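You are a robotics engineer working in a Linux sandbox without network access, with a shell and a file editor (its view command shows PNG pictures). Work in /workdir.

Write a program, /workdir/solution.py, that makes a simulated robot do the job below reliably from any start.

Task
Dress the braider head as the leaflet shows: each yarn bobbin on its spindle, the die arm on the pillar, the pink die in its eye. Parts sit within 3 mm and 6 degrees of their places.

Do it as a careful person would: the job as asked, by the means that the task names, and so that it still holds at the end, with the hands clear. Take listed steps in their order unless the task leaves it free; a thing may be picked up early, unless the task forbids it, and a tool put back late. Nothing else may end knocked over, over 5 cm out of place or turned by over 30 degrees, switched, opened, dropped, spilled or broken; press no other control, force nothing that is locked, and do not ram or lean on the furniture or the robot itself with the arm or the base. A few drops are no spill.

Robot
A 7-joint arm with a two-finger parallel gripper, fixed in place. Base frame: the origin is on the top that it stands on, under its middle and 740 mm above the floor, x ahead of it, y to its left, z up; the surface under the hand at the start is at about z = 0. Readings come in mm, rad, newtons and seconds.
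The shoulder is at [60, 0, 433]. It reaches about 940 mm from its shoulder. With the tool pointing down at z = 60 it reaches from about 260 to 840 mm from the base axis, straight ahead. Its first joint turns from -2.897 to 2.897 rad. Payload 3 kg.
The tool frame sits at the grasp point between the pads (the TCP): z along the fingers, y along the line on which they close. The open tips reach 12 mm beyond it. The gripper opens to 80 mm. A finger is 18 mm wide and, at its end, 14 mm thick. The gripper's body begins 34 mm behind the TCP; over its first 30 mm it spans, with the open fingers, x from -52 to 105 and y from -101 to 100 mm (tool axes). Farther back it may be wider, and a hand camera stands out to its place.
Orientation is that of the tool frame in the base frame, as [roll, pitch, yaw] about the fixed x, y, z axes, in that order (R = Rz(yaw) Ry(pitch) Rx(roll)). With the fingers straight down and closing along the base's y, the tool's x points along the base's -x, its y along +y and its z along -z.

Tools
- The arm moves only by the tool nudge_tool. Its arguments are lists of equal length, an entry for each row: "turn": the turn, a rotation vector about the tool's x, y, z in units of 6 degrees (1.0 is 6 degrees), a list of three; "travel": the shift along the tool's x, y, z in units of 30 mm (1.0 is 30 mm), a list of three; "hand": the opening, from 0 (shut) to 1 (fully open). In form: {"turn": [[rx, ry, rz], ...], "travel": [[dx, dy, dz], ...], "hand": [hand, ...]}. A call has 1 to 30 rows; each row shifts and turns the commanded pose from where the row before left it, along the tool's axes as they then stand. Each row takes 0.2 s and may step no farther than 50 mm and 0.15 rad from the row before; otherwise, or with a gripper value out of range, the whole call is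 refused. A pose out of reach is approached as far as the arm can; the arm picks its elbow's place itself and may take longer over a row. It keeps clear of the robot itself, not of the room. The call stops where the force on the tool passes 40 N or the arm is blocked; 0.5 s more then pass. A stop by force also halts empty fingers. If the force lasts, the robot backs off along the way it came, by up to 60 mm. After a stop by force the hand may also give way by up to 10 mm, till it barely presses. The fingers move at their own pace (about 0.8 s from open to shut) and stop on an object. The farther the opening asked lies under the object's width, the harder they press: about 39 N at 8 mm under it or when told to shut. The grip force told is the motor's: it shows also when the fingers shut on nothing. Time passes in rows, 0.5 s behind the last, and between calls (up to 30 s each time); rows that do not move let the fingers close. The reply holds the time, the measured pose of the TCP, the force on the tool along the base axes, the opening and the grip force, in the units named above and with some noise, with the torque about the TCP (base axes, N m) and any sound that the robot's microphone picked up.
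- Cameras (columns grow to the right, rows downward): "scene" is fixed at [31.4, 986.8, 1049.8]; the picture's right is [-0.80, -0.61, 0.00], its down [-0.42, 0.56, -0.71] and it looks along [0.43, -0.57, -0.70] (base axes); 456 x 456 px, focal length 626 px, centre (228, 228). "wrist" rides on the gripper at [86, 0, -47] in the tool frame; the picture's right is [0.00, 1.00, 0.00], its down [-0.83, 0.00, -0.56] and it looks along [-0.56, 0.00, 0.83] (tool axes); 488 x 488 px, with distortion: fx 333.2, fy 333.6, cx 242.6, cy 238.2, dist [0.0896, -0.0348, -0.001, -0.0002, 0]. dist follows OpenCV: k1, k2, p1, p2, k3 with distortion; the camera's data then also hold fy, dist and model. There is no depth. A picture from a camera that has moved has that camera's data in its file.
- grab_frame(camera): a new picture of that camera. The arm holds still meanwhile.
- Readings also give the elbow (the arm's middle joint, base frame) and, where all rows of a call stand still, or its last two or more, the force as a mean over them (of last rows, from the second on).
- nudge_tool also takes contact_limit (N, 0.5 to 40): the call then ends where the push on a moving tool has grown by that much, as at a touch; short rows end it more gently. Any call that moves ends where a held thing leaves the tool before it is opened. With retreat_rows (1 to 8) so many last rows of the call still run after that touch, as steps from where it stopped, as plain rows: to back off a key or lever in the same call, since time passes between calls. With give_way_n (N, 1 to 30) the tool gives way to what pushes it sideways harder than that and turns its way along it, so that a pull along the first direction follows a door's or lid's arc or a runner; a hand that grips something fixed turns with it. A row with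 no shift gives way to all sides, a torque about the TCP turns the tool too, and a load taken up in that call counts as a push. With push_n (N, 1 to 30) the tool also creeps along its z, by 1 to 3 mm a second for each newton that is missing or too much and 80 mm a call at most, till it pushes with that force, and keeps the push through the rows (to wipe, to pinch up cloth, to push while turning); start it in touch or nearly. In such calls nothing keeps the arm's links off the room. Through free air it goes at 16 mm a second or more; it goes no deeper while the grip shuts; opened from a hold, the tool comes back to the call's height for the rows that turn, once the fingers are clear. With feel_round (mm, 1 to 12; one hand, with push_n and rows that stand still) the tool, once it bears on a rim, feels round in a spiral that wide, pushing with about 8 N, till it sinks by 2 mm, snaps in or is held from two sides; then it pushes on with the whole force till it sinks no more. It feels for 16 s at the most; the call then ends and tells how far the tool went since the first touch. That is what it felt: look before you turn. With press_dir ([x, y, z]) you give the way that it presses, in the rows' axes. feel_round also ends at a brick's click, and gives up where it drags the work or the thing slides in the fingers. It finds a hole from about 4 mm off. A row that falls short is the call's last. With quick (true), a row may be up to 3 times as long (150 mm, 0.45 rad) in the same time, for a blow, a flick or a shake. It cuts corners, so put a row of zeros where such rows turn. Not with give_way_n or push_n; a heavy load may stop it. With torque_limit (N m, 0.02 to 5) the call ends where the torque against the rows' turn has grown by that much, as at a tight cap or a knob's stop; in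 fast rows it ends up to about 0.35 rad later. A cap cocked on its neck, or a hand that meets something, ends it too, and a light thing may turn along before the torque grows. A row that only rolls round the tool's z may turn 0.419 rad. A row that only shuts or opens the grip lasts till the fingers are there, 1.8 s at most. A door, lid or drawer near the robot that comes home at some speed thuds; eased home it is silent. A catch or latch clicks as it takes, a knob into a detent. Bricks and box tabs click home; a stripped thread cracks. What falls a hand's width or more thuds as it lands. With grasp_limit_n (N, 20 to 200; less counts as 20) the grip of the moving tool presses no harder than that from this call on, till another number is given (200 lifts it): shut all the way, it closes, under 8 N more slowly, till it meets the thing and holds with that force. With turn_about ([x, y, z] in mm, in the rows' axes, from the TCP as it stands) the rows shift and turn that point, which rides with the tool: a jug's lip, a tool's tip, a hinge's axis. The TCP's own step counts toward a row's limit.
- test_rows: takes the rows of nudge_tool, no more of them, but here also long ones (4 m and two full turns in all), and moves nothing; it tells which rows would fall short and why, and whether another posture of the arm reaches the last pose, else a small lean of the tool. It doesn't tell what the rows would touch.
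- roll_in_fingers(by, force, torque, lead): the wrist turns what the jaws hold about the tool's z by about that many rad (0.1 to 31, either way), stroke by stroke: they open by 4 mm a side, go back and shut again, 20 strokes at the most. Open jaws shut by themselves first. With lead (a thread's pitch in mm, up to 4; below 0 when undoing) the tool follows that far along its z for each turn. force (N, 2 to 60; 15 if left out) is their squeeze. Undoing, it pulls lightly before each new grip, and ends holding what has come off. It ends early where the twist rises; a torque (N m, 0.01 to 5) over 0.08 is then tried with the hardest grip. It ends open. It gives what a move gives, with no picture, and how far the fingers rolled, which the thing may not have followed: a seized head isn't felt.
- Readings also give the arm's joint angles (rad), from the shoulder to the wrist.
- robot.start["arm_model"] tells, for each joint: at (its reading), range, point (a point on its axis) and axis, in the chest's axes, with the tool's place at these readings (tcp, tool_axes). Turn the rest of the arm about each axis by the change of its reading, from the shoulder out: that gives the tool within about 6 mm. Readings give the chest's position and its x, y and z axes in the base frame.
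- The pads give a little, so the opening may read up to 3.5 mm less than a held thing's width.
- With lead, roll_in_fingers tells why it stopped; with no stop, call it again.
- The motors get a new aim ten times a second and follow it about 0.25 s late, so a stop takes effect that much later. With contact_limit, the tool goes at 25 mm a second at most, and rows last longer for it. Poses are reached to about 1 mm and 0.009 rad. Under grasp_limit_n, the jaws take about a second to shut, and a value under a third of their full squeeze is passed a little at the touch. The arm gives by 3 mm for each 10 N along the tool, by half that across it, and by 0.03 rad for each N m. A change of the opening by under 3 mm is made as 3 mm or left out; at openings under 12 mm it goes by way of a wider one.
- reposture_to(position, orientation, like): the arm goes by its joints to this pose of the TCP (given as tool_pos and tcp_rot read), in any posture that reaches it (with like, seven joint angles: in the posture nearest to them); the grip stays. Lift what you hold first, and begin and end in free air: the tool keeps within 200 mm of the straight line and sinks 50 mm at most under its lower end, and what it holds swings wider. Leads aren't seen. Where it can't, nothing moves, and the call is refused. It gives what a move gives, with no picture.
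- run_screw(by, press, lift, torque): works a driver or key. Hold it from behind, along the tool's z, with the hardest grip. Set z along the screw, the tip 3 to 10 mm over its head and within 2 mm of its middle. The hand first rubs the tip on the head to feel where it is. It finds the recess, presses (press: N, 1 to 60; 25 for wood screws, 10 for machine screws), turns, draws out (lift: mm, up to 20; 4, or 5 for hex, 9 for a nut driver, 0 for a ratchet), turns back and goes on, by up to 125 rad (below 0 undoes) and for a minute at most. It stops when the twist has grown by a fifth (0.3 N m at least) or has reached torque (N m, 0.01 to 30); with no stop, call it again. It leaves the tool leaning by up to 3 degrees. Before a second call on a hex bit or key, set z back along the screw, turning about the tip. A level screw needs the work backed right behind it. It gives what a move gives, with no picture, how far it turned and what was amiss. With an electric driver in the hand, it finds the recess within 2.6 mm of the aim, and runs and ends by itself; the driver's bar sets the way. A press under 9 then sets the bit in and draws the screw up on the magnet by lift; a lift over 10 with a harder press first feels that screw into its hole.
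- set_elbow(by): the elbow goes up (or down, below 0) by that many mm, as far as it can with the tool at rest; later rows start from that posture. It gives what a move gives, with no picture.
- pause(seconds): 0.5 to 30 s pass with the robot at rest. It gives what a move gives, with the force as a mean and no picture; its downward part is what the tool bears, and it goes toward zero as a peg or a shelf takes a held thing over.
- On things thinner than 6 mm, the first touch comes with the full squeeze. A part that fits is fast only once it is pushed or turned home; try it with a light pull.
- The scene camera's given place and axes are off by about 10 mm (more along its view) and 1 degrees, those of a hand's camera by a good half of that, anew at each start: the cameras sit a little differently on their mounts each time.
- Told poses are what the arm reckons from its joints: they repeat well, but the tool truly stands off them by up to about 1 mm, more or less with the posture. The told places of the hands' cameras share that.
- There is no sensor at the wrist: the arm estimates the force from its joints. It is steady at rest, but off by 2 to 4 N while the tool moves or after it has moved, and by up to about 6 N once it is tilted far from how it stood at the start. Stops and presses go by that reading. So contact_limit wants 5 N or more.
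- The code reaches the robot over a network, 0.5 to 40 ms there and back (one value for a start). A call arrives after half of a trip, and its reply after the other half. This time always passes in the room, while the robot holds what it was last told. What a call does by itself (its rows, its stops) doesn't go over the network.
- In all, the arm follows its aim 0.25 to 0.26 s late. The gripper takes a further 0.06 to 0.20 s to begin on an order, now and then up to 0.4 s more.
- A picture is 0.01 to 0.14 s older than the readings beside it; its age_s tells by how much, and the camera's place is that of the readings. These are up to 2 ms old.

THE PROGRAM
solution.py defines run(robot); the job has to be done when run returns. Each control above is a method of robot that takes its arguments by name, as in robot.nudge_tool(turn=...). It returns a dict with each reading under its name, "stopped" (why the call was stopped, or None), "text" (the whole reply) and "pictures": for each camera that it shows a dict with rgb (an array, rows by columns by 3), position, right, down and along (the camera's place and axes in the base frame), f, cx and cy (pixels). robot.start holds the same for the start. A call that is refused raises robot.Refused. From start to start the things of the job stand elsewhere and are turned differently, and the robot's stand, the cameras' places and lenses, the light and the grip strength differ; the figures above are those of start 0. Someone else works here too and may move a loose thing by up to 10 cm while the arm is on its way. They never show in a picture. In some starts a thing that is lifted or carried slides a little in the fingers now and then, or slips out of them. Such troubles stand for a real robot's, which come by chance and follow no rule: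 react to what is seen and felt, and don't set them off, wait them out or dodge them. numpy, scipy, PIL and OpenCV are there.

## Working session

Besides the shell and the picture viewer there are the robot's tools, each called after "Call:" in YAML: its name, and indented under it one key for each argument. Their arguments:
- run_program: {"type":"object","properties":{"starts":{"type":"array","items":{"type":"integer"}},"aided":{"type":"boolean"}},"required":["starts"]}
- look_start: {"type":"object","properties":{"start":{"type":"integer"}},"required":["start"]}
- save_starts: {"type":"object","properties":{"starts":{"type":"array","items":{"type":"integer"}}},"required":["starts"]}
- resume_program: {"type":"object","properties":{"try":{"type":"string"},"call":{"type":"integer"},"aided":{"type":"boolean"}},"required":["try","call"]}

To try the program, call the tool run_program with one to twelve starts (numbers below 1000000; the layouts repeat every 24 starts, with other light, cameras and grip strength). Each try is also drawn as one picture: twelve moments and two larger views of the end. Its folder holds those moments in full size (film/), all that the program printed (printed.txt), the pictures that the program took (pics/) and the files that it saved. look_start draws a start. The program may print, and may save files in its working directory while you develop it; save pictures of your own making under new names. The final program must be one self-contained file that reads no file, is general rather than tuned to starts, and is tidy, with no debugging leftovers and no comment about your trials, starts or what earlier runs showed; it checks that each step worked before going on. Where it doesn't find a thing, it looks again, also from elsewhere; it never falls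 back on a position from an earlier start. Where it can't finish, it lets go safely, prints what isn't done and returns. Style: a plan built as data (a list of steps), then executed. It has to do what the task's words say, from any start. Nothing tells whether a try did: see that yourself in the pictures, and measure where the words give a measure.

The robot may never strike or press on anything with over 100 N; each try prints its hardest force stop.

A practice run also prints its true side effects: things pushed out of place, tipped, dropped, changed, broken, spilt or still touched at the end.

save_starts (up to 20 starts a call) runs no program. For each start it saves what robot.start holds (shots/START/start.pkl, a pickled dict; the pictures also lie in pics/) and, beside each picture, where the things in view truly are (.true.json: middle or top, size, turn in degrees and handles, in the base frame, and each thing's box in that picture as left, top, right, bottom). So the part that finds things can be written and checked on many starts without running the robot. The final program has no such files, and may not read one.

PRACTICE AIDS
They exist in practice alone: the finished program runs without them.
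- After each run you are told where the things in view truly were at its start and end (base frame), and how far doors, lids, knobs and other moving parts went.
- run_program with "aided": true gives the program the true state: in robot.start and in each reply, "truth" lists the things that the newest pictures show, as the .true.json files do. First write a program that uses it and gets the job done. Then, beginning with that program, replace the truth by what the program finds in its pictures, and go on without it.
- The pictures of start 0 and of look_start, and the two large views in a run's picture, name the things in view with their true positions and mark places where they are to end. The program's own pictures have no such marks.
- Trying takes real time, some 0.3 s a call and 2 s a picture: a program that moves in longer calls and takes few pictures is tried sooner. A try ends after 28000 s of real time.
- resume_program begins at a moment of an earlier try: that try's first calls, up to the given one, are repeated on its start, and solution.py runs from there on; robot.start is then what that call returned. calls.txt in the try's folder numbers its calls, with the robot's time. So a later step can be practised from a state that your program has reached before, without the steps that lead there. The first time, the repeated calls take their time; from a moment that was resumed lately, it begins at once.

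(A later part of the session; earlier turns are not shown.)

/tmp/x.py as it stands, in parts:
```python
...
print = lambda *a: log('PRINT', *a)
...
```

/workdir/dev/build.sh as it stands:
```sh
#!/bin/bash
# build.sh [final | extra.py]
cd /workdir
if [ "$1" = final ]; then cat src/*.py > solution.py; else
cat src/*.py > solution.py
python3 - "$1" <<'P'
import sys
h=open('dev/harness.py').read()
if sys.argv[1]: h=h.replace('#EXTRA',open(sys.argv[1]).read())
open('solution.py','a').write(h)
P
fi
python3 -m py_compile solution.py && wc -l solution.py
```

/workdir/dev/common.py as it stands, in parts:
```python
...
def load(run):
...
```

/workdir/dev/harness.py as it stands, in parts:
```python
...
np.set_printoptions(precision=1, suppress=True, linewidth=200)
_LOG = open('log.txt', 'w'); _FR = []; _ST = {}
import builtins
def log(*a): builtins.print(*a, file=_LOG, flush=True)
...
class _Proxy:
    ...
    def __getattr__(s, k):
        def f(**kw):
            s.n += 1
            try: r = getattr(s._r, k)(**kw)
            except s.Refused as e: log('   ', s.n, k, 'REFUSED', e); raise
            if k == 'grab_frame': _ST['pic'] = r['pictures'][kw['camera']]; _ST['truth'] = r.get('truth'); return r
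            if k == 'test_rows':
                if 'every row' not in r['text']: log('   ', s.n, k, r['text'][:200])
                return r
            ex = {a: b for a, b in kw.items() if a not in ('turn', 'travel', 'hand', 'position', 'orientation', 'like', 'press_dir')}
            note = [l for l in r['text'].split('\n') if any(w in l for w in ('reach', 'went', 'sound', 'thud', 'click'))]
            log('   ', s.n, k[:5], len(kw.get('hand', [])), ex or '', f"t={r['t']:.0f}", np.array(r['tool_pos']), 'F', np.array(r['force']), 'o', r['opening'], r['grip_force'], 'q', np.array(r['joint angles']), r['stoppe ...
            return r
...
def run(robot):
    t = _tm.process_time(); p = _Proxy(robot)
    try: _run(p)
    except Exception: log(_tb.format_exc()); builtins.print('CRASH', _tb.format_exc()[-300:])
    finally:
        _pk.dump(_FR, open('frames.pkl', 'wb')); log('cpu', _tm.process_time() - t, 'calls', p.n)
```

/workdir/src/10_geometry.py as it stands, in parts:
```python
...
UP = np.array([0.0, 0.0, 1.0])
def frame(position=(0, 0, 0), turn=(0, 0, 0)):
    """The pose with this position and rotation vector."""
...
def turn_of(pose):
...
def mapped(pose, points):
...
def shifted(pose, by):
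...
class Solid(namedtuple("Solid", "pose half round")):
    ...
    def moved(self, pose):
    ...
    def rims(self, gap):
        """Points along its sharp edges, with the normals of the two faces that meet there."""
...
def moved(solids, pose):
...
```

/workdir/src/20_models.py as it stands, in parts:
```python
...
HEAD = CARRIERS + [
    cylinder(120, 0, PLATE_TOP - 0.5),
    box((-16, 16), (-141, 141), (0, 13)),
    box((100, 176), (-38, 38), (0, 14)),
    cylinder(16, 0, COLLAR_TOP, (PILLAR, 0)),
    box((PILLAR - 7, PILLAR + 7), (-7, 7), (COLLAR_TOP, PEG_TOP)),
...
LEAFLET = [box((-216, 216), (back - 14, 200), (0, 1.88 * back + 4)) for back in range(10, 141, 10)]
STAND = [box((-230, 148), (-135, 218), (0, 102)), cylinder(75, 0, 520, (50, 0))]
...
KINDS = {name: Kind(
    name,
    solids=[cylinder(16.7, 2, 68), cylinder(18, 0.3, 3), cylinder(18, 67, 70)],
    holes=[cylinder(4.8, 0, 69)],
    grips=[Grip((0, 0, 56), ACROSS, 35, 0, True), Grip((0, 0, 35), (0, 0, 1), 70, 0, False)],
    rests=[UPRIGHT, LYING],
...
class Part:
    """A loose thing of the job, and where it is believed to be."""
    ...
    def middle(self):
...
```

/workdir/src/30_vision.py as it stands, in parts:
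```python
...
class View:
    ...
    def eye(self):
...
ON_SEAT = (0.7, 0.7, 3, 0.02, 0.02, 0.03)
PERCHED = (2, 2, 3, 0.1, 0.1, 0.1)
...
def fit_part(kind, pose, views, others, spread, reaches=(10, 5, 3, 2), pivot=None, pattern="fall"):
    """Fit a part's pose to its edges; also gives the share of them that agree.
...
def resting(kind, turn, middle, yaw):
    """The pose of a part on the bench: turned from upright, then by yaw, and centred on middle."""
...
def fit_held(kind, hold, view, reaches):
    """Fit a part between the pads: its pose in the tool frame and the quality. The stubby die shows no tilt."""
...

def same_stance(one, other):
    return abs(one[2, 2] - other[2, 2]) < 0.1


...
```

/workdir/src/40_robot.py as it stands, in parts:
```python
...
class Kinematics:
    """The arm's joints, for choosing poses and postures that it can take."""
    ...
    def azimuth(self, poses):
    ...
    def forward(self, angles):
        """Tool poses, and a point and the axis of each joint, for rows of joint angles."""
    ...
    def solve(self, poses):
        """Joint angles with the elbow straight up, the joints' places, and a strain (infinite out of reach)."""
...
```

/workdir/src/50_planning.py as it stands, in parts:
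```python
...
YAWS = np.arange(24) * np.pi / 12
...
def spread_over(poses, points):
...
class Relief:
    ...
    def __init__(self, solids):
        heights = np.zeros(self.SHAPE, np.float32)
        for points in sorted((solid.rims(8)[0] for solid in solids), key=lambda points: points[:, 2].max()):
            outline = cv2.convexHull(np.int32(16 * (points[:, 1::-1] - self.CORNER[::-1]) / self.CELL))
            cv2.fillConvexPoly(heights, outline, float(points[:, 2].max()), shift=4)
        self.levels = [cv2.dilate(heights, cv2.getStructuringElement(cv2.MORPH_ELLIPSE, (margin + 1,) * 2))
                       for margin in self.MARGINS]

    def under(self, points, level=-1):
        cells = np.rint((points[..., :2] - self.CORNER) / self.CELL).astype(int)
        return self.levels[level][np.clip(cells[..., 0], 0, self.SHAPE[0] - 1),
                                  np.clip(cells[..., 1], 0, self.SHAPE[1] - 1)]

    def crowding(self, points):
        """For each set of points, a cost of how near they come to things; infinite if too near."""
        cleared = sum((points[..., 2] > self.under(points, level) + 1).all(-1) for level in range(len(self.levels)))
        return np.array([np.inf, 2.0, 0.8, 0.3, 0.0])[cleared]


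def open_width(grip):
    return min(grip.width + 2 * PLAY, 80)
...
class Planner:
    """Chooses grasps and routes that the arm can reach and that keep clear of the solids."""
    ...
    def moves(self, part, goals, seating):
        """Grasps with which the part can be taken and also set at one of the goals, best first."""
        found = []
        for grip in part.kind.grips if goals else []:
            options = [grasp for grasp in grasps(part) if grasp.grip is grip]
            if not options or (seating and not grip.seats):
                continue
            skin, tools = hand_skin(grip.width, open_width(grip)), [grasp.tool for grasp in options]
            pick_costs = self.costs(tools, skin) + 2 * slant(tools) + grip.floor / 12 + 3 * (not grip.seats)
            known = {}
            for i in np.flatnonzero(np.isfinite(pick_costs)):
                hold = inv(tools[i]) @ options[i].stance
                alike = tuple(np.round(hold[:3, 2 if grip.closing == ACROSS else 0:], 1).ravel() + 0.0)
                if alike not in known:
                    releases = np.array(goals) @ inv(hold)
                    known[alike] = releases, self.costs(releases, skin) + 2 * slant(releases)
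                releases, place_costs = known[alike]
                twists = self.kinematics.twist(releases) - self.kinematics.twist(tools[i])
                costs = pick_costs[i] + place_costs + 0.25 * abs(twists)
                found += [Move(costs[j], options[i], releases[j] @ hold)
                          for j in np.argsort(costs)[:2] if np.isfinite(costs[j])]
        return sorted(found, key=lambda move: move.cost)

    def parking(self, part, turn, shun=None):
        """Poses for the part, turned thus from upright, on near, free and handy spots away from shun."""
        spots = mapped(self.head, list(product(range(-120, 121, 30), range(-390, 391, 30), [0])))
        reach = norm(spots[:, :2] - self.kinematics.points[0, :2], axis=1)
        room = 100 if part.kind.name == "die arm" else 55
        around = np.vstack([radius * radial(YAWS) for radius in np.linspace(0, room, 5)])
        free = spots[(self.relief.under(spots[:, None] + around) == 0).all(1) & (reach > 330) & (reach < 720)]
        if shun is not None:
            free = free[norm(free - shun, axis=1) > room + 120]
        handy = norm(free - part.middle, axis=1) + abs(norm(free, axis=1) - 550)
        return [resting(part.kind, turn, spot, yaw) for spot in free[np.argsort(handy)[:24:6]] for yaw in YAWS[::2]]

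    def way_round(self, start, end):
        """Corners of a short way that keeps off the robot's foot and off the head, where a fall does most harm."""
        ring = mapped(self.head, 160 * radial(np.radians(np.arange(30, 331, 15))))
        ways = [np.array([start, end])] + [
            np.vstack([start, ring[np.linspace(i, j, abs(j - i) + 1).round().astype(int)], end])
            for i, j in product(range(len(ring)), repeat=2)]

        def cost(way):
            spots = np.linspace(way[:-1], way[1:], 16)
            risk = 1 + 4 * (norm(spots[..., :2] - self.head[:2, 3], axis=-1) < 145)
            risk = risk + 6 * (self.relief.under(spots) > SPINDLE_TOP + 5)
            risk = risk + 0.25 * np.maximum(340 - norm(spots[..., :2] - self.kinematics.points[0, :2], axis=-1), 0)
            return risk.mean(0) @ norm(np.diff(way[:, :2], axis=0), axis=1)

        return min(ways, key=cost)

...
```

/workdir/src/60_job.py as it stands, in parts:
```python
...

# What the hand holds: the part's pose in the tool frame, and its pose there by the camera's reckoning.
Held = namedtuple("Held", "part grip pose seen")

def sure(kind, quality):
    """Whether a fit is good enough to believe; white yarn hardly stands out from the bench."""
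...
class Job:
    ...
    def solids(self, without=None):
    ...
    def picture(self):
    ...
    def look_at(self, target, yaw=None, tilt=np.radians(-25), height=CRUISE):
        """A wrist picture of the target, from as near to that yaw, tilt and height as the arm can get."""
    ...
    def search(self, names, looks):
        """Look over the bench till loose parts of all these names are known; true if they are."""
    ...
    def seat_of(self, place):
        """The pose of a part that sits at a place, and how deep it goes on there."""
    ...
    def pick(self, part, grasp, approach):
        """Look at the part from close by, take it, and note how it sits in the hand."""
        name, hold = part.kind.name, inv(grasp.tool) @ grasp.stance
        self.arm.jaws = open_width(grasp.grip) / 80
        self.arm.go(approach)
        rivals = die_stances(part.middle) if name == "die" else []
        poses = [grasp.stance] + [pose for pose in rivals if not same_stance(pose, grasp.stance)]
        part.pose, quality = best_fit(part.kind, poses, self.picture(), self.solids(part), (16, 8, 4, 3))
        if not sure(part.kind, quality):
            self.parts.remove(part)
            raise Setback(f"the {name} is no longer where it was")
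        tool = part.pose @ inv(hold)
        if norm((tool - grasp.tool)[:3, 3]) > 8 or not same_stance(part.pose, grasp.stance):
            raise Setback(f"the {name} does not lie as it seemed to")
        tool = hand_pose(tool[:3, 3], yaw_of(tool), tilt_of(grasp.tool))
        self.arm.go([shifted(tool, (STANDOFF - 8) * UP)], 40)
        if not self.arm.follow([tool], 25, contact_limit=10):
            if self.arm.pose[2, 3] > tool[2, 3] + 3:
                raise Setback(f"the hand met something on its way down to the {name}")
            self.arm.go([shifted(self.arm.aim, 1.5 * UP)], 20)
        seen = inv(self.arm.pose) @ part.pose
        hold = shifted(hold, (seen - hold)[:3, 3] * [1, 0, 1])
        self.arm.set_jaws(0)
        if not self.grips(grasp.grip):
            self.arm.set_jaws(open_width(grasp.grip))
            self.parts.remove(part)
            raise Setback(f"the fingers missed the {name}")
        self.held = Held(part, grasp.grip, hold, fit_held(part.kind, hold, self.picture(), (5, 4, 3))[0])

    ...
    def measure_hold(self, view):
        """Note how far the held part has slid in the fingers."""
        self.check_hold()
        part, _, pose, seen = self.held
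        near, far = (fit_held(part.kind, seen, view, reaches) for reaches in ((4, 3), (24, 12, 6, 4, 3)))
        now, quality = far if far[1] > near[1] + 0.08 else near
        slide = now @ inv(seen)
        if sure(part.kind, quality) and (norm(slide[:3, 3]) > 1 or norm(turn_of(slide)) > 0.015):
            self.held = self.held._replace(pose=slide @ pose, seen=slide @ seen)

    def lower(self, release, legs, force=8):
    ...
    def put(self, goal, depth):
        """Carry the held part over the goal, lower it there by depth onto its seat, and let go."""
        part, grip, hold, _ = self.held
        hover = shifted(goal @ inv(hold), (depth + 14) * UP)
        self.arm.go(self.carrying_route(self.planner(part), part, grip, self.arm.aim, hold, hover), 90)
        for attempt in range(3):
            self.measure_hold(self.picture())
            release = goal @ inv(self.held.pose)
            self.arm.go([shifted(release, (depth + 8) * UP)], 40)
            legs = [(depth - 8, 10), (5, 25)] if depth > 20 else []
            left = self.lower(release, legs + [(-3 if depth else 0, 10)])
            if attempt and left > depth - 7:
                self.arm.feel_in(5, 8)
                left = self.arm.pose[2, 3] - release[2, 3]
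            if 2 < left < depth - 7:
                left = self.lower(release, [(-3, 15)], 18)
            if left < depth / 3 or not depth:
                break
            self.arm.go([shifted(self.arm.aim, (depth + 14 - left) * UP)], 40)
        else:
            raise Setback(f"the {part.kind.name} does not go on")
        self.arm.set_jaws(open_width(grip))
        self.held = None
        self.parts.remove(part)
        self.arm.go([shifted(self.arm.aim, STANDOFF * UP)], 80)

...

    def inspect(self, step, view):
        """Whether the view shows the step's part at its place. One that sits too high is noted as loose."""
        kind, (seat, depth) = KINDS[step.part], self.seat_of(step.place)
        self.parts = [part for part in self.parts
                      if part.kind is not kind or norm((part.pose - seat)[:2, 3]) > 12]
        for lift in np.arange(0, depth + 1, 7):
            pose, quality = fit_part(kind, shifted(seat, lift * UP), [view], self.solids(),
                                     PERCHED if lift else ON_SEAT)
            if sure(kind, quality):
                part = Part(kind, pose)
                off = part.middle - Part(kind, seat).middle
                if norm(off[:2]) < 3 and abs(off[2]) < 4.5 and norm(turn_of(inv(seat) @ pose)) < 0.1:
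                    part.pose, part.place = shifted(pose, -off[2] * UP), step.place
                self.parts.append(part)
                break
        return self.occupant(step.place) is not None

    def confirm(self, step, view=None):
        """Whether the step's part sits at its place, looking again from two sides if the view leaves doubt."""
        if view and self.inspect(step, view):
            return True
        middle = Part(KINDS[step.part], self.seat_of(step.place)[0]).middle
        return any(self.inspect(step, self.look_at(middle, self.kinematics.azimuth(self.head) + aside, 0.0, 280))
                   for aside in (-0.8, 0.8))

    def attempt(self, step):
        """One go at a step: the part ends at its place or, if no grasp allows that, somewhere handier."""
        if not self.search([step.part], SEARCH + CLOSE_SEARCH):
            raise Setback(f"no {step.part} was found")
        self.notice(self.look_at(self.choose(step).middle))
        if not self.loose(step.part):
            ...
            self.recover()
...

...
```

```bash
cd /workdir; cp -r src /tmp/src_ctx3; python3 - <<'E'
import re
def sub(path,a,b):
    s=open(path).read(); assert s.count(a)==1,(path,a[:60],s.count(a)); open(path,'w').write(s.replace(a,b))
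V,P,J='src/30_vision.py','src/50_planning.py','src/60_job.py'
sub(V,'''def same_stance(one, other):''','''def slide_between(kind, hold, first, last):
    """How a held part has moved in the tool frame from the first view to the last, and the fits' quality."""
    def better(plain, other):
        return other if other[1] > plain[1] + 0.08 else plain

    then = better(*(fit_held(kind, hold, first, reaches) for reaches in ((5, 4, 3), (12, 6, 4, 3))))
    now = better(*(fit_held(kind, then[0], last, reaches) for reaches in ((4, 3), (24, 12, 6, 4, 3))))
    then = better(fit_held(kind, now[0], first, (4, 3)), then)
    return now[0] @ inv(then[0]), min(now[1], then[1] + 0.08)


def same_stance(one, other):''')
sub(J,'''# What the hand holds: the part's pose in the tool frame, and its pose there by the camera's reckoning.
Held = namedtuple("Held", "part grip pose seen")''','''# What the hand holds: the part's pose in the tool frame now and as it was taken, and a view from then.
Held = namedtuple("Held", "part grip pose taken view")''')
sub(J,'''Held(part, grasp.grip, hold, fit_held(part.kind, hold, self.picture(), (5, 4, 3))[0])''','''Held(part, grasp.grip, hold, hold, self.picture())''')
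sub(J,'''        part, _, pose, seen = self.held
        near, far = (fit_held(part.kind, seen, view, reaches) for reaches in ((4, 3), (24, 12, 6, 4, 3)))
        now, quality = far if far[1] > near[1] + 0.08 else near
        slide = now @ inv(seen)
        if sure(part.kind, quality) and (norm(slide[:3, 3]) > 1 or norm(turn_of(slide)) > 0.015):
            self.held = self.held._replace(pose=slide @ pose, seen=slide @ seen)
''','''        part, _, _, taken, first = self.held
        slide, quality = slide_between(part.kind, taken, first, view)
        if sure(part.kind, quality):
            slid = norm((slide @ taken - taken)[:3, 3]) > 2 or norm(turn_of(slide)) > 0.035
            self.held = self.held._replace(pose=slide @ taken if slid else taken)
''')
s=open(J).read().replace('part, grip, hold, _ = self.held','part, grip, hold = self.held[:3]'); open(J,'w').write(s)

# parking by footprint
sub(P,'''        self.levels = [cv2.dilate(heights, cv2.getStructuringElement(cv2.MORPH_ELLIPSE, (margin + 1,) * 2))
                       for margin in self.MARGINS]

    def under(self, points, level=-1):
        cells = np.rint((points[..., :2] - self.CORNER) / self.CELL).astype(int)
        return self.levels[level][np.clip(cells[..., 0], 0, self.SHAPE[0] - 1),
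                                  np.clip(cells[..., 1], 0, self.SHAPE[1] - 1)]
''','''        self.levels = [cv2.dilate(heights, cv2.getStructuringElement(cv2.MORPH_ELLIPSE, (margin + 1,) * 2))
                       for margin in self.MARGINS]
        self.gaps = self.CELL * cv2.distanceTransform(np.uint8(heights == 0), cv2.DIST_L2, 5)

    def cells(self, points):
        cells = np.rint((points[..., :2] - self.CORNER) / self.CELL).astype(int)
        return tuple(np.clip(cells[..., axis], 0, size - 1) for axis, size in enumerate(self.SHAPE))

    def under(self, points, level=-1):
        return self.levels[level][self.cells(points)]

    def room(self, points):
        """How far the bare bench reaches round each point."""
        return self.gaps[self.cells(points)]
''')
s=open(P).read(); i=s.index('        spots = mapped(self.head, list(product(range(-120, 121, 30)'); j=s.index('    def way_round')
s=s[:i]+'''        spots = mapped(self.head, list(product(range(-120, 181, 30), range(-420, 421, 30), [0]))) * [1, 1, 0]
        poses = [resting(part.kind, turn, (0, 0), yaw) for yaw in YAWS[::2]]
        outlines = spots[:, None, None] + spread_over(poses, np.vstack([s.rims(12)[0] for s in part.kind.solids]))
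        to_edge = mapped(inv(self.head), outlines)[..., 0] + 200
        room = np.minimum(self.relief.room(outlines), to_edge).min(2)
        reach = norm(spots[:, :2] - self.kinematics.points[0, :2], axis=1)
        free = (room.max(1) > 30) & (reach > 330) & (reach < 740)
        if shun is not None:
            free &= norm(spots - shun, axis=1) > 175
        costs = norm(spots - part.middle, axis=1) + abs(reach - 500) + 8 * np.maximum(60 - np.median(room, 1), 0)
        best = [i for i in np.argsort(costs) if free[i]][:25:5]
        return [shifted(pose, spots[i]) for i in best for pose, gap in zip(poses, room[i]) if gap > 30]

'''+s[j:]
open(P,'w').write(s)
sub(P,'''                costs = pick_costs[i] + place_costs + 0.25 * abs(twists)
''','''                out_of_sight = Part(part.kind, hold).middle[0] < -50
                costs = pick_costs[i] + place_costs + 0.25 * abs(twists) + 0.7 * out_of_sight
''')

# inspect / confirm
s=open(J).read(); i=s.index('    def inspect(self'); j=s.index('    def attempt(self')
s=s[:i]+'''    def inspect(self, step, view):
        """The step's part as the view shows it at its place or, still loose, perched over it; else None."""
        kind, (seat, depth) = KINDS[step.part], self.seat_of(step.place)
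        for lift in np.arange(0, depth + 1, 7):
            pose, quality = fit_part(kind, shifted(seat, lift * UP), [view], self.solids(),
                                     PERCHED if lift else ON_SEAT)
            if sure(kind, quality):
                part = Part(kind, pose)
                off = part.middle - Part(kind, seat).middle
                if norm(off[:2]) < 3 and abs(off[2]) < 4.5 and norm(turn_of(inv(seat) @ pose)) < 0.1:
                    part.pose, part.place = shifted(pose, -off[2] * UP), step.place
                return part
        return None

    def confirm(self, step, view=None):
        """Whether the step's part sits at its place, looking again from two sides if the view leaves doubt."""
        expected, found = Part(KINDS[step.part], self.seat_of(step.place)[0]), None
        for aside in (None, -0.8, 0.8)[view is None:]:
            if aside:
                view = self.look_at(expected.middle, self.kinematics.azimuth(self.head) + aside, 0.0, 280)
            self.parts = [part for part in self.parts
                          if part.kind is not expected.kind or norm((part.pose - expected.pose)[:2, 3]) > 12]
            found = self.inspect(step, view) or found
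            if found:
                self.parts.append(found)
                if found.place:
                    return True
        return False

'''+s[j:]
open(J,'w').write(s)
E
cat > /tmp/b.py <<'E'
exec(open('dev/common.py').read())
st=pickle.load(open('shots/11/start.pkl','rb')); K=Kinematics(st)
for run,idx,name in (('018_start35',-1,None),('018_start30',140,'die arm')):
    F=pickle.load(open(f'runs/{run}/frames.pkl','rb')); f=F[idx]; del F
    parts=[Part(KINDS[n],p) for n,p,pl in f['parts']]
    for part in parts:
        if name and part.kind.name!=name: continue
        sol=STAND+[s for p in parts if p is not part for s in p.solids]+moved(HEAD,f['head'])+moved(LEAFLET,f['leaflet'])
        t=time.time(); P=Planner(K,sol,f['head']); G=P.parking(part,turn_of(part.pose),np.array([230,140,17.]))
        print(part.kind.name,part.middle.round(),len(G),sorted({tuple(int(x) for x in np.round(Part(part.kind,g).middle[:2]/10)*10) for g in G})[:6],len(P.moves(part,G,False)),round(time.time()-t,2))
E
python3 /tmp/b.py
```

```text
blue bobbin [682. 128.  35.] 48 [(390, 280), (720, 100), (720, 160), (780, 130)] 234 1.77
white bobbin [680. 227.  35.] 36 [(690, 250), (750, 100), (750, 190)] 218 1.65
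white bobbin [750. 289.  35.] 36 [(720, 70), (720, 280), (780, 160)] 290 1.18
die [326. 295.  14.] 36 [(360, 280), (750, 100), (780, 100)] 291 3.04
blue bobbin [250. 312.  35.] 24 [(390, 280), (750, 160)] 378 3.3
white bobbin [296. 220.  35.] 24 [(390, 280), (720, 70)] 305 3.52
die arm [288.  -2.   7.] 2 [(420, -20)] 23 0.72
red bobbin [850. 313.  35.] 24 [(750, 220), (780, 160)] 24 0.2
white bobbin [619. 301.  35.] 36 [(630, 280), (720, 70), (750, 190)] 172 1.69
red bobbin [230. 140.  17.] 14 [(750, 100), (780, 160)] 0 0.13
die arm [703. 137.   8.] 54 [(690, 270), (700, 180), (700, 270), (720, 150), (720, 270), (730, 150)] 154 2.57
```

```bash
cd /workdir; cat > /tmp/b.py <<'E'
exec(open('dev/common.py').read())
st=pickle.load(open('shots/6/start.pkl','rb')); K=Kinematics(st)
for q in ([-1.3,0.8,1.3,2.8,-0.2,0.3,-1.7],[-1.6,0.8,1.7,2.9,-0.1,0.5,-1.6],[-1,.9,.9,2.7,-.2,.1,-1.8]):
    T,p,a=K.forward(np.array([q])); print(T[0,:3,3],T[0,:3,2]); print(p[0].round())
    print('elbow-up',K.solve(T)[0],K.solve(T)[2],K.solve(T)[1][0,5])
F=pickle.load(open('runs/018_start30/frames.pkl','rb')); f=F[32]; print(f['head'][:3,3],mapped(f['head'],(148,0,0)),f['leaflet'][:3,3])
print(K.solve([f['tool'],F[31]['tool']]))
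E
python3 /tmp/b.py; ls runs/018_start30 runs/018_start30/film | head -40; grep -c "blocked" runs/01*/log.txt | grep -v ":0"
```

```text
[394.46 186.46 207.95] [-0.15  0.65 -0.74]
[[  60.    0.  433.]
 [  60.    0.  433.]
 [ 121. -218.  653.]
 [ 201. -212.  637.]
 [ 339.   35.  365.]
 [ 339.   35.  365.]
 [ 409.  121.  282.]]
elbow-up [[ 0.3   0.08  0.    2.69  1.25  0.78 -2.68]] [1.06] [369.02  96.46 412.54]
[350.67 202.11 277.  ] [-0.23  0.64 -0.73]
[[  60.    0.  433.]
 [  60.    0.  433.]
 [  53. -227.  653.]
 [ 135. -222.  661.]
 [ 314.   42.  431.]
 [ 314.   42.  431.]
 [ 373.  138.  350.]]
elbow-up [[ 0.34 -0.21  0.    2.81  1.07  0.89 -2.41]] [1.37] [326.53  94.79 473.23]
[404.75 163.05 110.47] [-0.11  0.64 -0.76]
[[  60.    0.  433.]
 [  60.    0.  433.]
 [ 194. -208.  629.]
 [ 265. -200.  589.]
 [ 341.   29.  279.]
 [ 341.   29.  279.]
 [ 416.   99.  187.]]
elbow-up [[ 0.26  0.42  0.    2.56  1.47  0.71 -2.92]] [0.87] [395.04  90.92 323.33]
[458.24 211.    -0.84] [457.95  63.    -0.84] [620.57 -19.13  -0.79]
(array([[ 0.3 ,  0.23,  0.  ,  2.68,  1.36,  0.75, -2.79],
       [ 0.29,  0.1 ,  0.  ,  2.72,  1.26,  0.78, -2.68]]), array([[[ 60.  ,   0.  , 433.  ],
        [ 60.  ,   0.  , 433.  ],
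        [127.66,  21.  , 741.04],
        [204.4 ,  44.72, 722.53],
        [367.01,  95.12, 368.56],
        [367.01,  95.12, 368.56],
        [393.64, 112.4 , 233.66]],

       [[ 60.  ,   0.  , 433.  ],
        [ 60.  ,   0.  , 433.  ],
        [ 90.75,   9.19, 747.45],
        [169.35,  32.53, 739.04],
        [359.96,  89.29, 400.33],
        [359.96,  89.29, 400.33],
        [394.26, 112.36, 268.06]]]), array([1.13, 1.19]))
runs/018_start30:
calls.txt
film
film.png
frames.pkl
log.txt
pics
printed.txt
solution.py

runs/018_start30/film:
00_0s.png
01_79s.png
02_138s.png
03_277s.png
04_539s.png
05_832s.png
06_1027s.png
07_1410s.png
08_1925s.png
09_2493s.png
10_2765s.png
11_3111s.png
runs/018_start30/log.txt:10
```

```bash
cd /workdir; cat > dev/wall.py <<'E'
exec(open('dev/common.py').read())
import re
K=Kinematics(pickle.load(open('shots/6/start.pkl','rb')))
for f in sorted(glob.glob(f'runs/{sys.argv[1]}*/log.txt')):
    Q=[];N=[];H=None;L=None
    for l in open(f):
        m=re.search(r'^\s+(\d+) (nudge|repos|set_e).* t=\d+ \[([^]]*)\].* q \[([^]]*)\]',l)
        if m: Q.append(np.array(m[4].split(),float)); N.append(m[1]+m[2][0])
        m=re.search(r'^head \[([^]]*)\] (\S+)',l)
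        if m: H=frame(np.array(m[1].split(),float),np.radians(float(m[2]))*UP)
    if not Q: continue
    T,p,a=K.forward(np.array(Q)); al=mapped(inv(H),p[:,2:6])[...,0].max(1); o=np.argsort(-al)[:3]
    print(f[5:-8],'robot',mapped(inv(H),(60,0,0))[0].round(),[(N[i],int(al[i])) for i in o],Q[o[0]],mapped(inv(H),T[o[0],:3,3]).round())
E
python3 dev/wall.py "01[1-8]"
```

```text
011_start0 robot 161.0 [('335n', 357), ('338n', 352), ('337n', 352)] [-0.7  1.3  1.   1.5 -0.4  1.1 -1.8] [ 30. 283. 136.]
011_start10 robot 120.0 [('272n', 397), ('274n', 297), ('134r', 256)] [-2.2  1.1  2.6  2.5 -0.3  1.8  0.9] [ -69. -268.  534.]
011_start11 robot 162.0 [('137n', 235), ('155n', 235), ('159n', 234)] [-0.3  0.9  0.5  1.8 -0.6  0.7 -2.8] [ 45. 152.  86.]
011_start2 robot 202.0 [('93n', 337), ('96n', 335), ('101n', 335)] [-2.3  0.7  1.   2.3 -0.3  0.3 -1.2] [-22. 110. 218.]
011_start4 robot 162.0 [('48r', 214), ('49n', 214), ('319n', 201)] [ 1.  -0.2  0.1  2.5  0.   1.3 -0. ] [-146. -291.  339.]
011_start5 robot 70.0 [('64n', 152), ('63r', 152), ('277n', 150)] [ 0.3 -0.3  0.   2.6 -0.   1.3 -0. ] [-208. -322.  342.]
011_start6 robot 212.0 [('57r', 264), ('58n', 264), ('208n', 264)] [ 0.6 -0.3  0.   2.6  0.   1.3  0. ] [  34. -142.  340.]
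011_start7 robot 262.0 [('306n', 350), ('303n', 350), ('305n', 350)] [-0.4  0.8  1.   2.  -0.8  1.4 -2.9] [ 50.  87. 191.]
011_start8 robot 120.0 [('102n', 299), ('101n', 299), ('100n', 299)] [-1.6  0.9  0.8  2.4 -0.4  0.3 -1.6] [-24.  67.  89.]
011_start9 robot -38.0 [('286r', 193), ('287n', 193), ('297n', 185)] [-0.7 -0.2 -0.   2.5  0.   1.4  0. ] [ 171. -202.  343.]Traceback (most recent call last):
    m, n = a.shape[-2:]
    ^^^^
ValueError: not enough values to unpack (expected 2, got 0)

During handling of the above exception, another exception occurred:

Traceback (most recent call last):
  File "/workdir/dev/wall.py", line 12, in <module>
    T,p,a=K.forward(np.array(Q)); al=mapped(inv(H),p[:,2:6])[...,0].max(1); o=np.argsort(-al)[:3]
                                            ~~~^^^
numpy.linalg.LinAlgError: 0-dimensional array given. Array must be at least two-dimensional
```

View /workdir/runs/018_start30/film/03_277s.png

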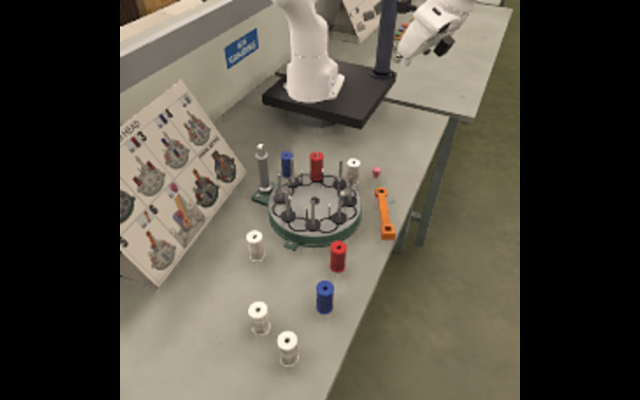

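```bash
cd /workdir; sed -i 's/if not Q: continue/if not Q or H is None: continue/' dev/wall.py; python3 dev/wall.py "01[4-8]"; python3 - <<'E'
import pickle
s=pickle.load(open('/workdir/shots/6/start.pkl','rb')); print(s['text'][:900] if 'text' in s else s.keys())
E
ls shots
```

```text
014_start24 robot 162.0 [('115n', 400), ('114n', 400), ('113n', 400)] [-1.3  0.9  1.6  2.3 -0.2  0.9 -1.6] [-35. 116. 373.]
014_start25 robot 151.0 [('188n', 241), ('183n', 241), ('186n', 236)] [-2.1  0.6  0.7  2.1 -0.4  0.9 -2.7] [ 56.  48. 176.]
014_start26 robot 202.0 [('126n', 292), ('401n', 288), ('400n', 288)] [-1.9  1.1  0.8  1.5 -0.4  1.2 -2.2] [-29. 172. 134.]
014_start27 robot -80.0 [('56n', 189), ('55r', 189), ('181n', 163)] [-1.5 -0.1 -0.1  2.5 -0.   1.3  0. ] [ 163. -236.  306.]
014_start28 robot 162.0 [('145n', 313), ('146n', 313), ('147n', 313)] [-1.6  0.5  2.5  2.8  0.1  0.7 -2.9] [-163. -267.  336.]
014_start34 robot 120.0 [('180n', 251), ('179r', 251), ('183n', 230)] [-1.2 -0.3 -0.   2.6 -0.   1.3  0. ] [ 247. -130.  340.]
016_start34 robot 120.0 [('172n', 266), ('171r', 266), ('150r', 251)] [-1.1 -0.2 -0.1  2.5 -0.   1.3  0. ] [258. -99. 339.]
017_start25 robot 152.0 [('558n', 231), ('560n', 226), ('655n', 217)] [-1.9  0.9  0.5  1.6 -0.4  0.7 -1.9] [ 68. 235. 154.]
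017_start27 robot -80.0 [('978n', 342), ('1284n', 342), ('519n', 342)] [-2.2 -0.  -0.1  2.3  0.   1.4  0. ] [ 308. -445.  333.]
017_start29 robot 69.0 [('674n', 160), ('672n', 160), ('387n', 155)] [-1.1  1.2  0.4  1.1 -0.4  1.1 -2.7] [112. 251.  86.]
017_start31 robot 262.0 [('748n', 409), ('749n', 409), ('747n', 409)] [ 1.8 -0.5 -0.8  2.8 -1.4  0.6 -0. ] [ -95. -139.  337.]
018_start26 robot 202.0 [('189n', 296), ('201n', 296), ('203n', 296)] [-1.9  1.2  0.8  1.4 -0.4  1.2 -2.1] [-23. 190. 108.]
018_start30 robot 212.0 [('171n', 438), ('173n', 438), ('177n', 436)] [-1.6  0.8  1.7  2.9 -0.1  0.5 -1.6] [   9. -108.  278.]
018_start32 robot 120.0 [('499n', 312), ('219n', 312), ('218n', 312)] [-1.5  1.2  0.8  1.5 -0.3  1.  -1.9] [ 93. 279.  99.]
018_start35 robot 163.0 [('149n', 215), ('148r', 215), ('52r', 215)] [ 0.6 -0.3  0.   2.6  0.   1.3  0. ] [ -15. -191.  341.]
t: 0.0
tool_pos: [433.5, 354.5, 338.9]
tcp_rot: [3.142, 0.0, -3.14]
force: [0.0, 0.0, 0.0]
moment: [0.0, 0.0, 0.0]
opening: 79.9
grip_force: 0.0
joint angles: [0.75, 0.023, 0.009, 2.299, -0.002, 0.82, 0.759]
elbow: [125.1, 62.1, 746.9]
chest position: [0.0, -0.0, 433.0]
chest axes: [[1.0, 0.0, 0.0], [0.0, 1.0, 0.0], [0.0, 0.0, 1.0]]
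0
1
10
11
2
3
4
5
6
7
8
9
```

```bash
cd /workdir; sed -n 140,146p runs/018_start30/calls.txt | cut -c1-600; wc runs/018_start30/calls.txt
```

```text
140 230.1 s nudge_tool
141 231.0 s nudge_tool
142 231.1 s grab_frame
143 235.9 s nudge_tool
144 240.7 s nudge_tool
145 240.7 s grab_frame
146 242.1 s nudge_tool
 2223  8892 54208 runs/018_start30/calls.txt
```

```bash
cd /workdir; python3 - <<'E'
def sub(path,a,b):
    s=open(path).read(); assert s.count(a)==1,(path,a[:60],s.count(a)); open(path,'w').write(s.replace(a,b))
sub('src/50_planning.py','''        best = [i for i in np.argsort(costs) if free[i]][:25:5]
        return [shifted(pose, spots[i]) for i in best for pose, gap in zip(poses, room[i]) if gap > 30]''','''        best = [i for i in np.argsort(costs) if free[i]][:25]
        return [shifted(pose, spots[i]) for i in best[::1 + len(best) // 6]
                for pose, gap in zip(poses, room[i]) if gap > 30]''')
sub('dev/harness.py',"""            ex = {a: b""","""            _MV.append((k, kw, {a: r[a] for a in ('joint angles', 'tool_pos', 'tcp_rot', 'stopped', 'elbow')}))
            ex = {a: b""")
sub('dev/harness.py',"_FR = []; _ST = {}","_FR = []; _ST = {}; _MV = []")
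sub('dev/harness.py',"_pk.dump(_FR, open('frames.pkl', 'wb'));","_pk.dump(_FR, open('frames.pkl', 'wb')); _pk.dump((robot.start['arm_model'], _MV), open('moves.pkl', 'wb'));")
E
rm -rf runs/00[2-9]_* runs/010_* runs/012_* runs/013_*; dev/build.sh
```

```text
1533 solution.py
```

Call:
run_program:
  starts: [24,30,31,34]
  aided: true

```text
start 24: the program ran to its end; ended at 600 s after 370 calls; force stops 0; side effects: none; picture: runs/019_start24/film.png
truly, at the start (base frame, mm): yarn bobbin middle [905.0, 156.0, 35.0], turned -1.0 degrees; yarn bobbin middle [638.0, 104.0, 35.0], turned 150.0 degrees; yarn bobbin middle [605.0, 218.0, 35.0], turned 27.0 degrees; yarn bobbin middle [725.0, 329.0, 35.0], turned -136.0 degrees; yarn bobbin middle [492.0, 325.0, 35.0], turned -171.0 degrees; yarn bobbin middle [778.0, 147.0, 35.0], turned -34.0 degrees; yarn bobbin middle [592.0, 291.0, 35.0], turned -97.0 degrees; yarn bobbin middle [277.0, 328.0, 35.0], turned -95.0 degrees; die arm middle [309.0, -48.0, 12.0], turned -8.0 degrees; braiding die middle [201.0, 175.0, 14.0], turned 7.0 degrees; thickness gauge middle [290.0, -570.0, 155.0], turned 0.0 degrees; braider leaflet middle [740.0, -83.0, 133.0], turned 170.0 degrees
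truly, at the end (base frame, mm): yarn bobbin middle [491.0, 196.0, 81.0], turned 97.0 degrees; yarn bobbin middle [377.0, 81.0, 81.0], turned 171.0 degrees; yarn bobbin middle [443.0, 80.0, 81.0], turned 25.0 degrees; yarn bobbin middle [444.0, 243.0, 81.0], turned -132.0 degrees; yarn bobbin middle [329.0, 128.0, 81.0], turned -169.0 degrees; yarn bobbin middle [491.0, 128.0, 81.0], turned 57.0 degrees; yarn bobbin middle [376.0, 244.0, 81.0], turned -11.0 degrees; yarn bobbin middle [328.0, 196.0, 81.0], turned -115.0 degrees; die arm middle [410.0, 88.0, 146.0], turned 180.0 degrees; braiding die middle [410.0, 162.0, 144.0], turned -18.0 degrees

start 30: the program ran to its end; ended at 575 s after 369 calls; force stops 0; side effects: none; picture: runs/019_start30/film.png
truly, at the start (base frame, mm): yarn bobbin middle [599.0, 336.0, 35.0], turned 117.0 degrees; yarn bobbin middle [806.0, 259.0, 35.0], turned 13.0 degrees; yarn bobbin middle [358.0, 76.0, 35.0], turned 1.0 degrees; yarn bobbin middle [836.0, 339.0, 35.0], turned -171.0 degrees; yarn bobbin middle [295.0, 170.0, 35.0], turned 101.0 degrees; yarn bobbin middle [652.0, 155.0, 35.0], turned 135.0 degrees; yarn bobbin middle [707.0, 354.0, 35.0], turned -22.0 degrees; yarn bobbin middle [308.0, 256.0, 35.0], turned -7.0 degrees; die arm middle [390.0, 377.0, 12.0], turned -65.0 degrees; braiding die middle [256.0, 308.0, 14.0], turned -7.0 degrees
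truly, at the end (base frame, mm): yarn bobbin middle [541.0, 246.0, 81.0], turned 127.0 degrees; yarn bobbin middle [541.0, 179.0, 81.0], turned 25.0 degrees; yarn bobbin middle [493.0, 131.0, 81.0], turned -58.0 degrees; yarn bobbin middle [493.0, 294.0, 81.0], turned 138.0 degrees; yarn bobbin middle [378.0, 179.0, 81.0], turned 152.0 degrees; yarn bobbin middle [426.0, 131.0, 81.0], turned 160.0 degrees; yarn bobbin middle [426.0, 294.0, 81.0], turned 5.0 degrees; yarn bobbin middle [378.0, 246.0, 81.0], turned -86.0 degrees; die arm middle [460.0, 139.0, 146.0], turned -180.0 degrees; braiding die middle [460.0, 213.0, 144.0], turned -31.0 degrees; braider leaflet middle [623.0, -108.0, 133.0], turned -174.0 degrees
Setback at the spindle 8: the blue bobbin is no longer where it was
Setback at the spindle 5: the arm fell short of its aim

start 31: the program ran to its end; ended at 584 s after 360 calls; force stops 0; side effects: none; picture: runs/019_start31/film.png
truly, at the start (base frame, mm): yarn bobbin middle [416.0, 428.0, 35.0], turned 130.0 degrees; yarn bobbin middle [846.0, 338.0, 35.0], turned 32.0 degrees; yarn bobbin middle [319.0, 448.0, 35.0], turned 37.0 degrees; yarn bobbin middle [598.0, 200.0, 35.0], turned 92.0 degrees; yarn bobbin middle [34.0, 319.0, 35.0], turned 61.0 degrees; yarn bobbin middle [514.0, 415.0, 35.0], turned -159.0 degrees; yarn bobbin middle [591.0, 434.0, 35.0], turned -66.0 degrees; yarn bobbin middle [219.0, 459.0, 35.0], turned -67.0 degrees; die arm middle [190.0, 336.0, 12.0], turned 62.0 degrees; braiding die middle [243.0, 222.0, 14.0], turned -178.0 degrees
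truly, at the end (base frame, mm): yarn bobbin middle [492.0, 296.0, 81.0], turned 115.0 degrees; yarn bobbin middle [492.0, 229.0, 81.0], turned -119.0 degrees; yarn bobbin middle [377.0, 344.0, 81.0], turned 37.0 degrees; yarn bobbin middle [377.0, 181.0, 81.0], turned 119.0 degrees; yarn bobbin middle [329.0, 229.0, 81.0], turned 2.0 degrees; yarn bobbin middle [444.0, 343.0, 81.0], turned 138.0 degrees; yarn bobbin middle [444.0, 181.0, 81.0], turned -81.0 degrees; yarn bobbin middle [329.0, 296.0, 81.0], turned -95.0 degrees; die arm middle [410.0, 189.0, 146.0], turned -180.0 degrees; braiding die middle [410.0, 262.0, 144.0], turned 166.0 degrees
Setback at the spindle 1: the white bobbin is no longer where it was

start 34: the program ran to its end; ended at 631 s after 402 calls; force stops 0; side effects: none; picture: runs/019_start34/film.png
truly, at the start (base frame, mm): yarn bobbin middle [705.0, -349.0, 35.0], turned 124.0 degrees; yarn bobbin middle [611.0, -220.0, 35.0], turned -169.0 degrees; yarn bobbin middle [167.0, -272.0, 35.0], turned 47.0 degrees; yarn bobbin middle [679.0, -250.0, 35.0], turned -104.0 degrees; yarn bobbin middle [482.0, -30.0, 35.0], turned 3.0 degrees; yarn bobbin middle [430.0, -393.0, 35.0], turned -25.0 degrees; yarn bobbin middle [786.0, -348.0, 35.0], turned 42.0 degrees; yarn bobbin middle [345.0, 102.0, 35.0], turned 109.0 degrees; die arm middle [244.0, 46.0, 12.0], turned -106.0 degrees; braiding die middle [243.0, 196.0, 14.0], turned 128.0 degrees
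truly, at the end (base frame, mm): yarn bobbin middle [521.0, -244.0, 81.0], turned 121.0 degrees; yarn bobbin middle [522.0, -177.0, 81.0], turned 128.0 degrees; yarn bobbin middle [407.0, -292.0, 81.0], turned 123.0 degrees; yarn bobbin middle [473.0, -292.0, 81.0], turned -121.0 degrees; yarn bobbin middle [358.0, -177.0, 81.0], turned -50.0 degrees; yarn bobbin middle [358.0, -244.0, 81.0], turned 155.0 degrees; yarn bobbin middle [474.0, -130.0, 81.0], turned 179.0 degrees; yarn bobbin middle [406.0, -129.0, 81.0], turned 68.0 degrees; die arm middle [388.0, -263.0, 146.0], turned 135.0 degrees; braiding die middle [439.0, -211.0, 144.0], turned 56.0 degrees; braider leaflet middle [304.0, -536.0, 133.0], turned 135.0 degrees
Setback at the spindle 2: stopped in row 6: the held thing left the tool; the commanded pose is now the measured one
Setback at the spindle 2: stopped in row 9: the held thing left the tool; the commanded pose is now the measured one
```

```bash
cd /workdir; grep -B9 -m1 "SETBACK" <(sed -n '/STEP.*spindle 5/,$p' runs/019_start30/log.txt) | sed -E "s/ +/ /g" | cut -c1-200; cat > /tmp/c.py <<'E'
exec(open('dev/common.py').read())
K=Kinematics(pickle.load(open('shots/6/start.pkl','rb')))
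data=[]
for r in sorted(glob.glob('runs/019*/moves.pkl')):
    _,M=pickle.load(open(r,'rb'))
    for (_,_,a),(k,kw,b) in zip(M,M[1:]):
        if k=='nudge_tool' and not b['stopped'] and 'push_n' not in kw and len(kw['hand'])>6:
            T=K.forward(np.array([a['joint angles']]))[0][0]; P=[]
            for t,d in zip(kw['turn'],kw['travel']): T=T@frame(np.array(d)*30,np.radians(6)*np.array(t)); P.append(T)
            data.append((np.array(a['joint angles']),P,np.array(b['joint angles'])))
pickle.dump(data,open('/tmp/mv.pkl','wb'))
def track(q,P,w=np.ones(7),pull=0,rest=None):
    q=q.copy()
    for T in P:
        for _ in range(2):
            t,p,a=[x[0] for x in K.forward(q[None])]
            miss=np.r_[(T-t)[:3,3]/300,Rotation.from_matrix(T[:3,:3]@t[:3,:3].T).as_rotvec()]
            J=np.hstack([np.cross(a,t[:3,3]-p)/300,a]).T*w
            q+=w*(J.T@np.linalg.solve(J@J.T+1e-4*np.eye(6),miss))
    return q
el=lambda q:K.forward(q[None])[1][0,3]
E=np.array([(norm(el(track(a,P))-el(b)),abs(b[2]-a[2])) for a,P,b in data]); print(len(E),np.percentile(E[:,0],[50,90,97,100]))
for i in np.argsort(-E[:,0])[:8]: a,P,b=data[i]; print(len(P),a,'->',b,'pred',track(a,P),E[i,0].round())
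E
python3 /tmp/c.py
```

```text
 256 nudge 4 t=414 [493.8 292.3 103.1] F [11.4 -3.8 13.2] o 35.0 20.1 q [ 1.3 0.7 -0.6 2.3 -0.2 0.3 -1.4] 
 257 nudge 4 t=416 [493.8 292.3 103.1] F [11.4 -3.5 13.1] o 35.0 20.0 q [ 1.3 0.7 -0.6 2.3 -0.2 0.3 -1.4] 
 258 nudge 4 t=417 [493.7 292.3 102.9] F [11.3 -3.3 12.9] o 35.0 19.8 q [ 1.3 0.7 -0.6 2.3 -0.2 0.3 -1.4] 
 259 nudge 1 t=419 [493.8 292.3 102.8] F [1. 2.1 0.3] o 57.0 0.0 q [ 1.3 0.7 -0.6 2.3 -0.2 0.3 -1.4] 
 260 nudge 2 t=420 [493.9 292.3 102.9] F [1.1 2.1 0.3] o 57.0 0.1 q [ 1.3 0.7 -0.6 2.3 -0.2 0.3 -1.4] 
 261 nudge 7 t=422 [489. 293.8 158.3] F [ 1.9 2. -1.8] o 57.0 0.1 q [ 1.4 0.6 -0.7 2.3 -0.2 0.4 -1.4] 
 262 nudge 4 t=423 [489. 293.7 158. ] F [ 2.1 1.8 -1.4] o 57.0 0.0 q [ 1.4 0.6 -0.7 2.3 -0.2 0.4 -1.4] 
 263 nudge 4 t=424 [489. 293.7 158.1] F [ 2.1 1.9 -1.5] o 57.0 0.1 q [ 1.4 0.6 -0.7 2.3 -0.2 0.4 -1.4] 
 264 nudge 4 t=426 [489. 293.7 158.1] F [ 2. 1.8 -1.5] o 57.0 0.2 q [ 1.4 0.6 -0.7 2.3 -0.2 0.4 -1.4] 
SETBACK in attempt the arm fell short of its aim
362 [ 0.98  3.3   4.89 20.9 ]
8 [-0.24  0.33  0.77  2.63 -0.39  0.42 -2.27] -> [-0.32 -0.41  0.95  2.57  0.47  1.   -2.88] pred [-0.4  -0.46  1.02  2.57  0.55  1.03 -2.94] 21.0
9 [ 0.55  0.09 -0.25  2.93  0.17  0.12  0.92] -> [ 0.57 -0.39 -0.33  2.73 -0.17  0.79  1.16] pred [ 0.64 -0.4  -0.4   2.73 -0.22  0.79  1.2 ] 10.0
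14 [-0.49  0.93  0.05  0.85  0.15  1.75  0.45] -> [-0.49  0.83  0.11  1.69 -0.14  0.63 -0.56] pred [-0.53  0.84  0.16  1.68 -0.2   0.64 -0.52] 9.0
8 [-0.48  0.26  0.61  2.64 -0.34  0.45 -2.79] -> [-0.48 -0.33  0.69  2.59  0.26  0.97 -3.24] pred [-0.55 -0.35  0.75  2.59  0.29  0.98 -3.27] 9.0
8 [-1.36  0.65  0.94  2.31 -0.47  0.9  -2.39] -> [-1.89  0.3   1.56  2.28 -0.11  1.24 -2.57] pred [-1.89  0.28  1.56  2.28 -0.08  1.23 -2.59] 9.0
8 [ 0.73  0.15 -0.17  2.82  0.15  0.17  1.2 ] -> [ 0.72 -0.37 -0.21  2.73 -0.11  0.78  1.39] pred [ 0.78 -0.38 -0.27  2.73 -0.14  0.78  1.41] 8.0
7 [-0.59 -0.08  0.09  2.39  0.01  1.04 -0.01] -> [-0.49  0.21 -0.02  2.46  0.01  0.68 -0.  ] pred [-0.59  0.21  0.08  2.45 -0.03  0.68  0.02] 7.0
7 [-0.61 -0.11  0.1   2.47  0.01  0.78 -2.99] -> [-0.53  0.21  0.01  2.52 -0.01  0.42 -2.98] pred [-0.61  0.21  0.09  2.52 -0.05  0.41 -2.94] 6.0
```

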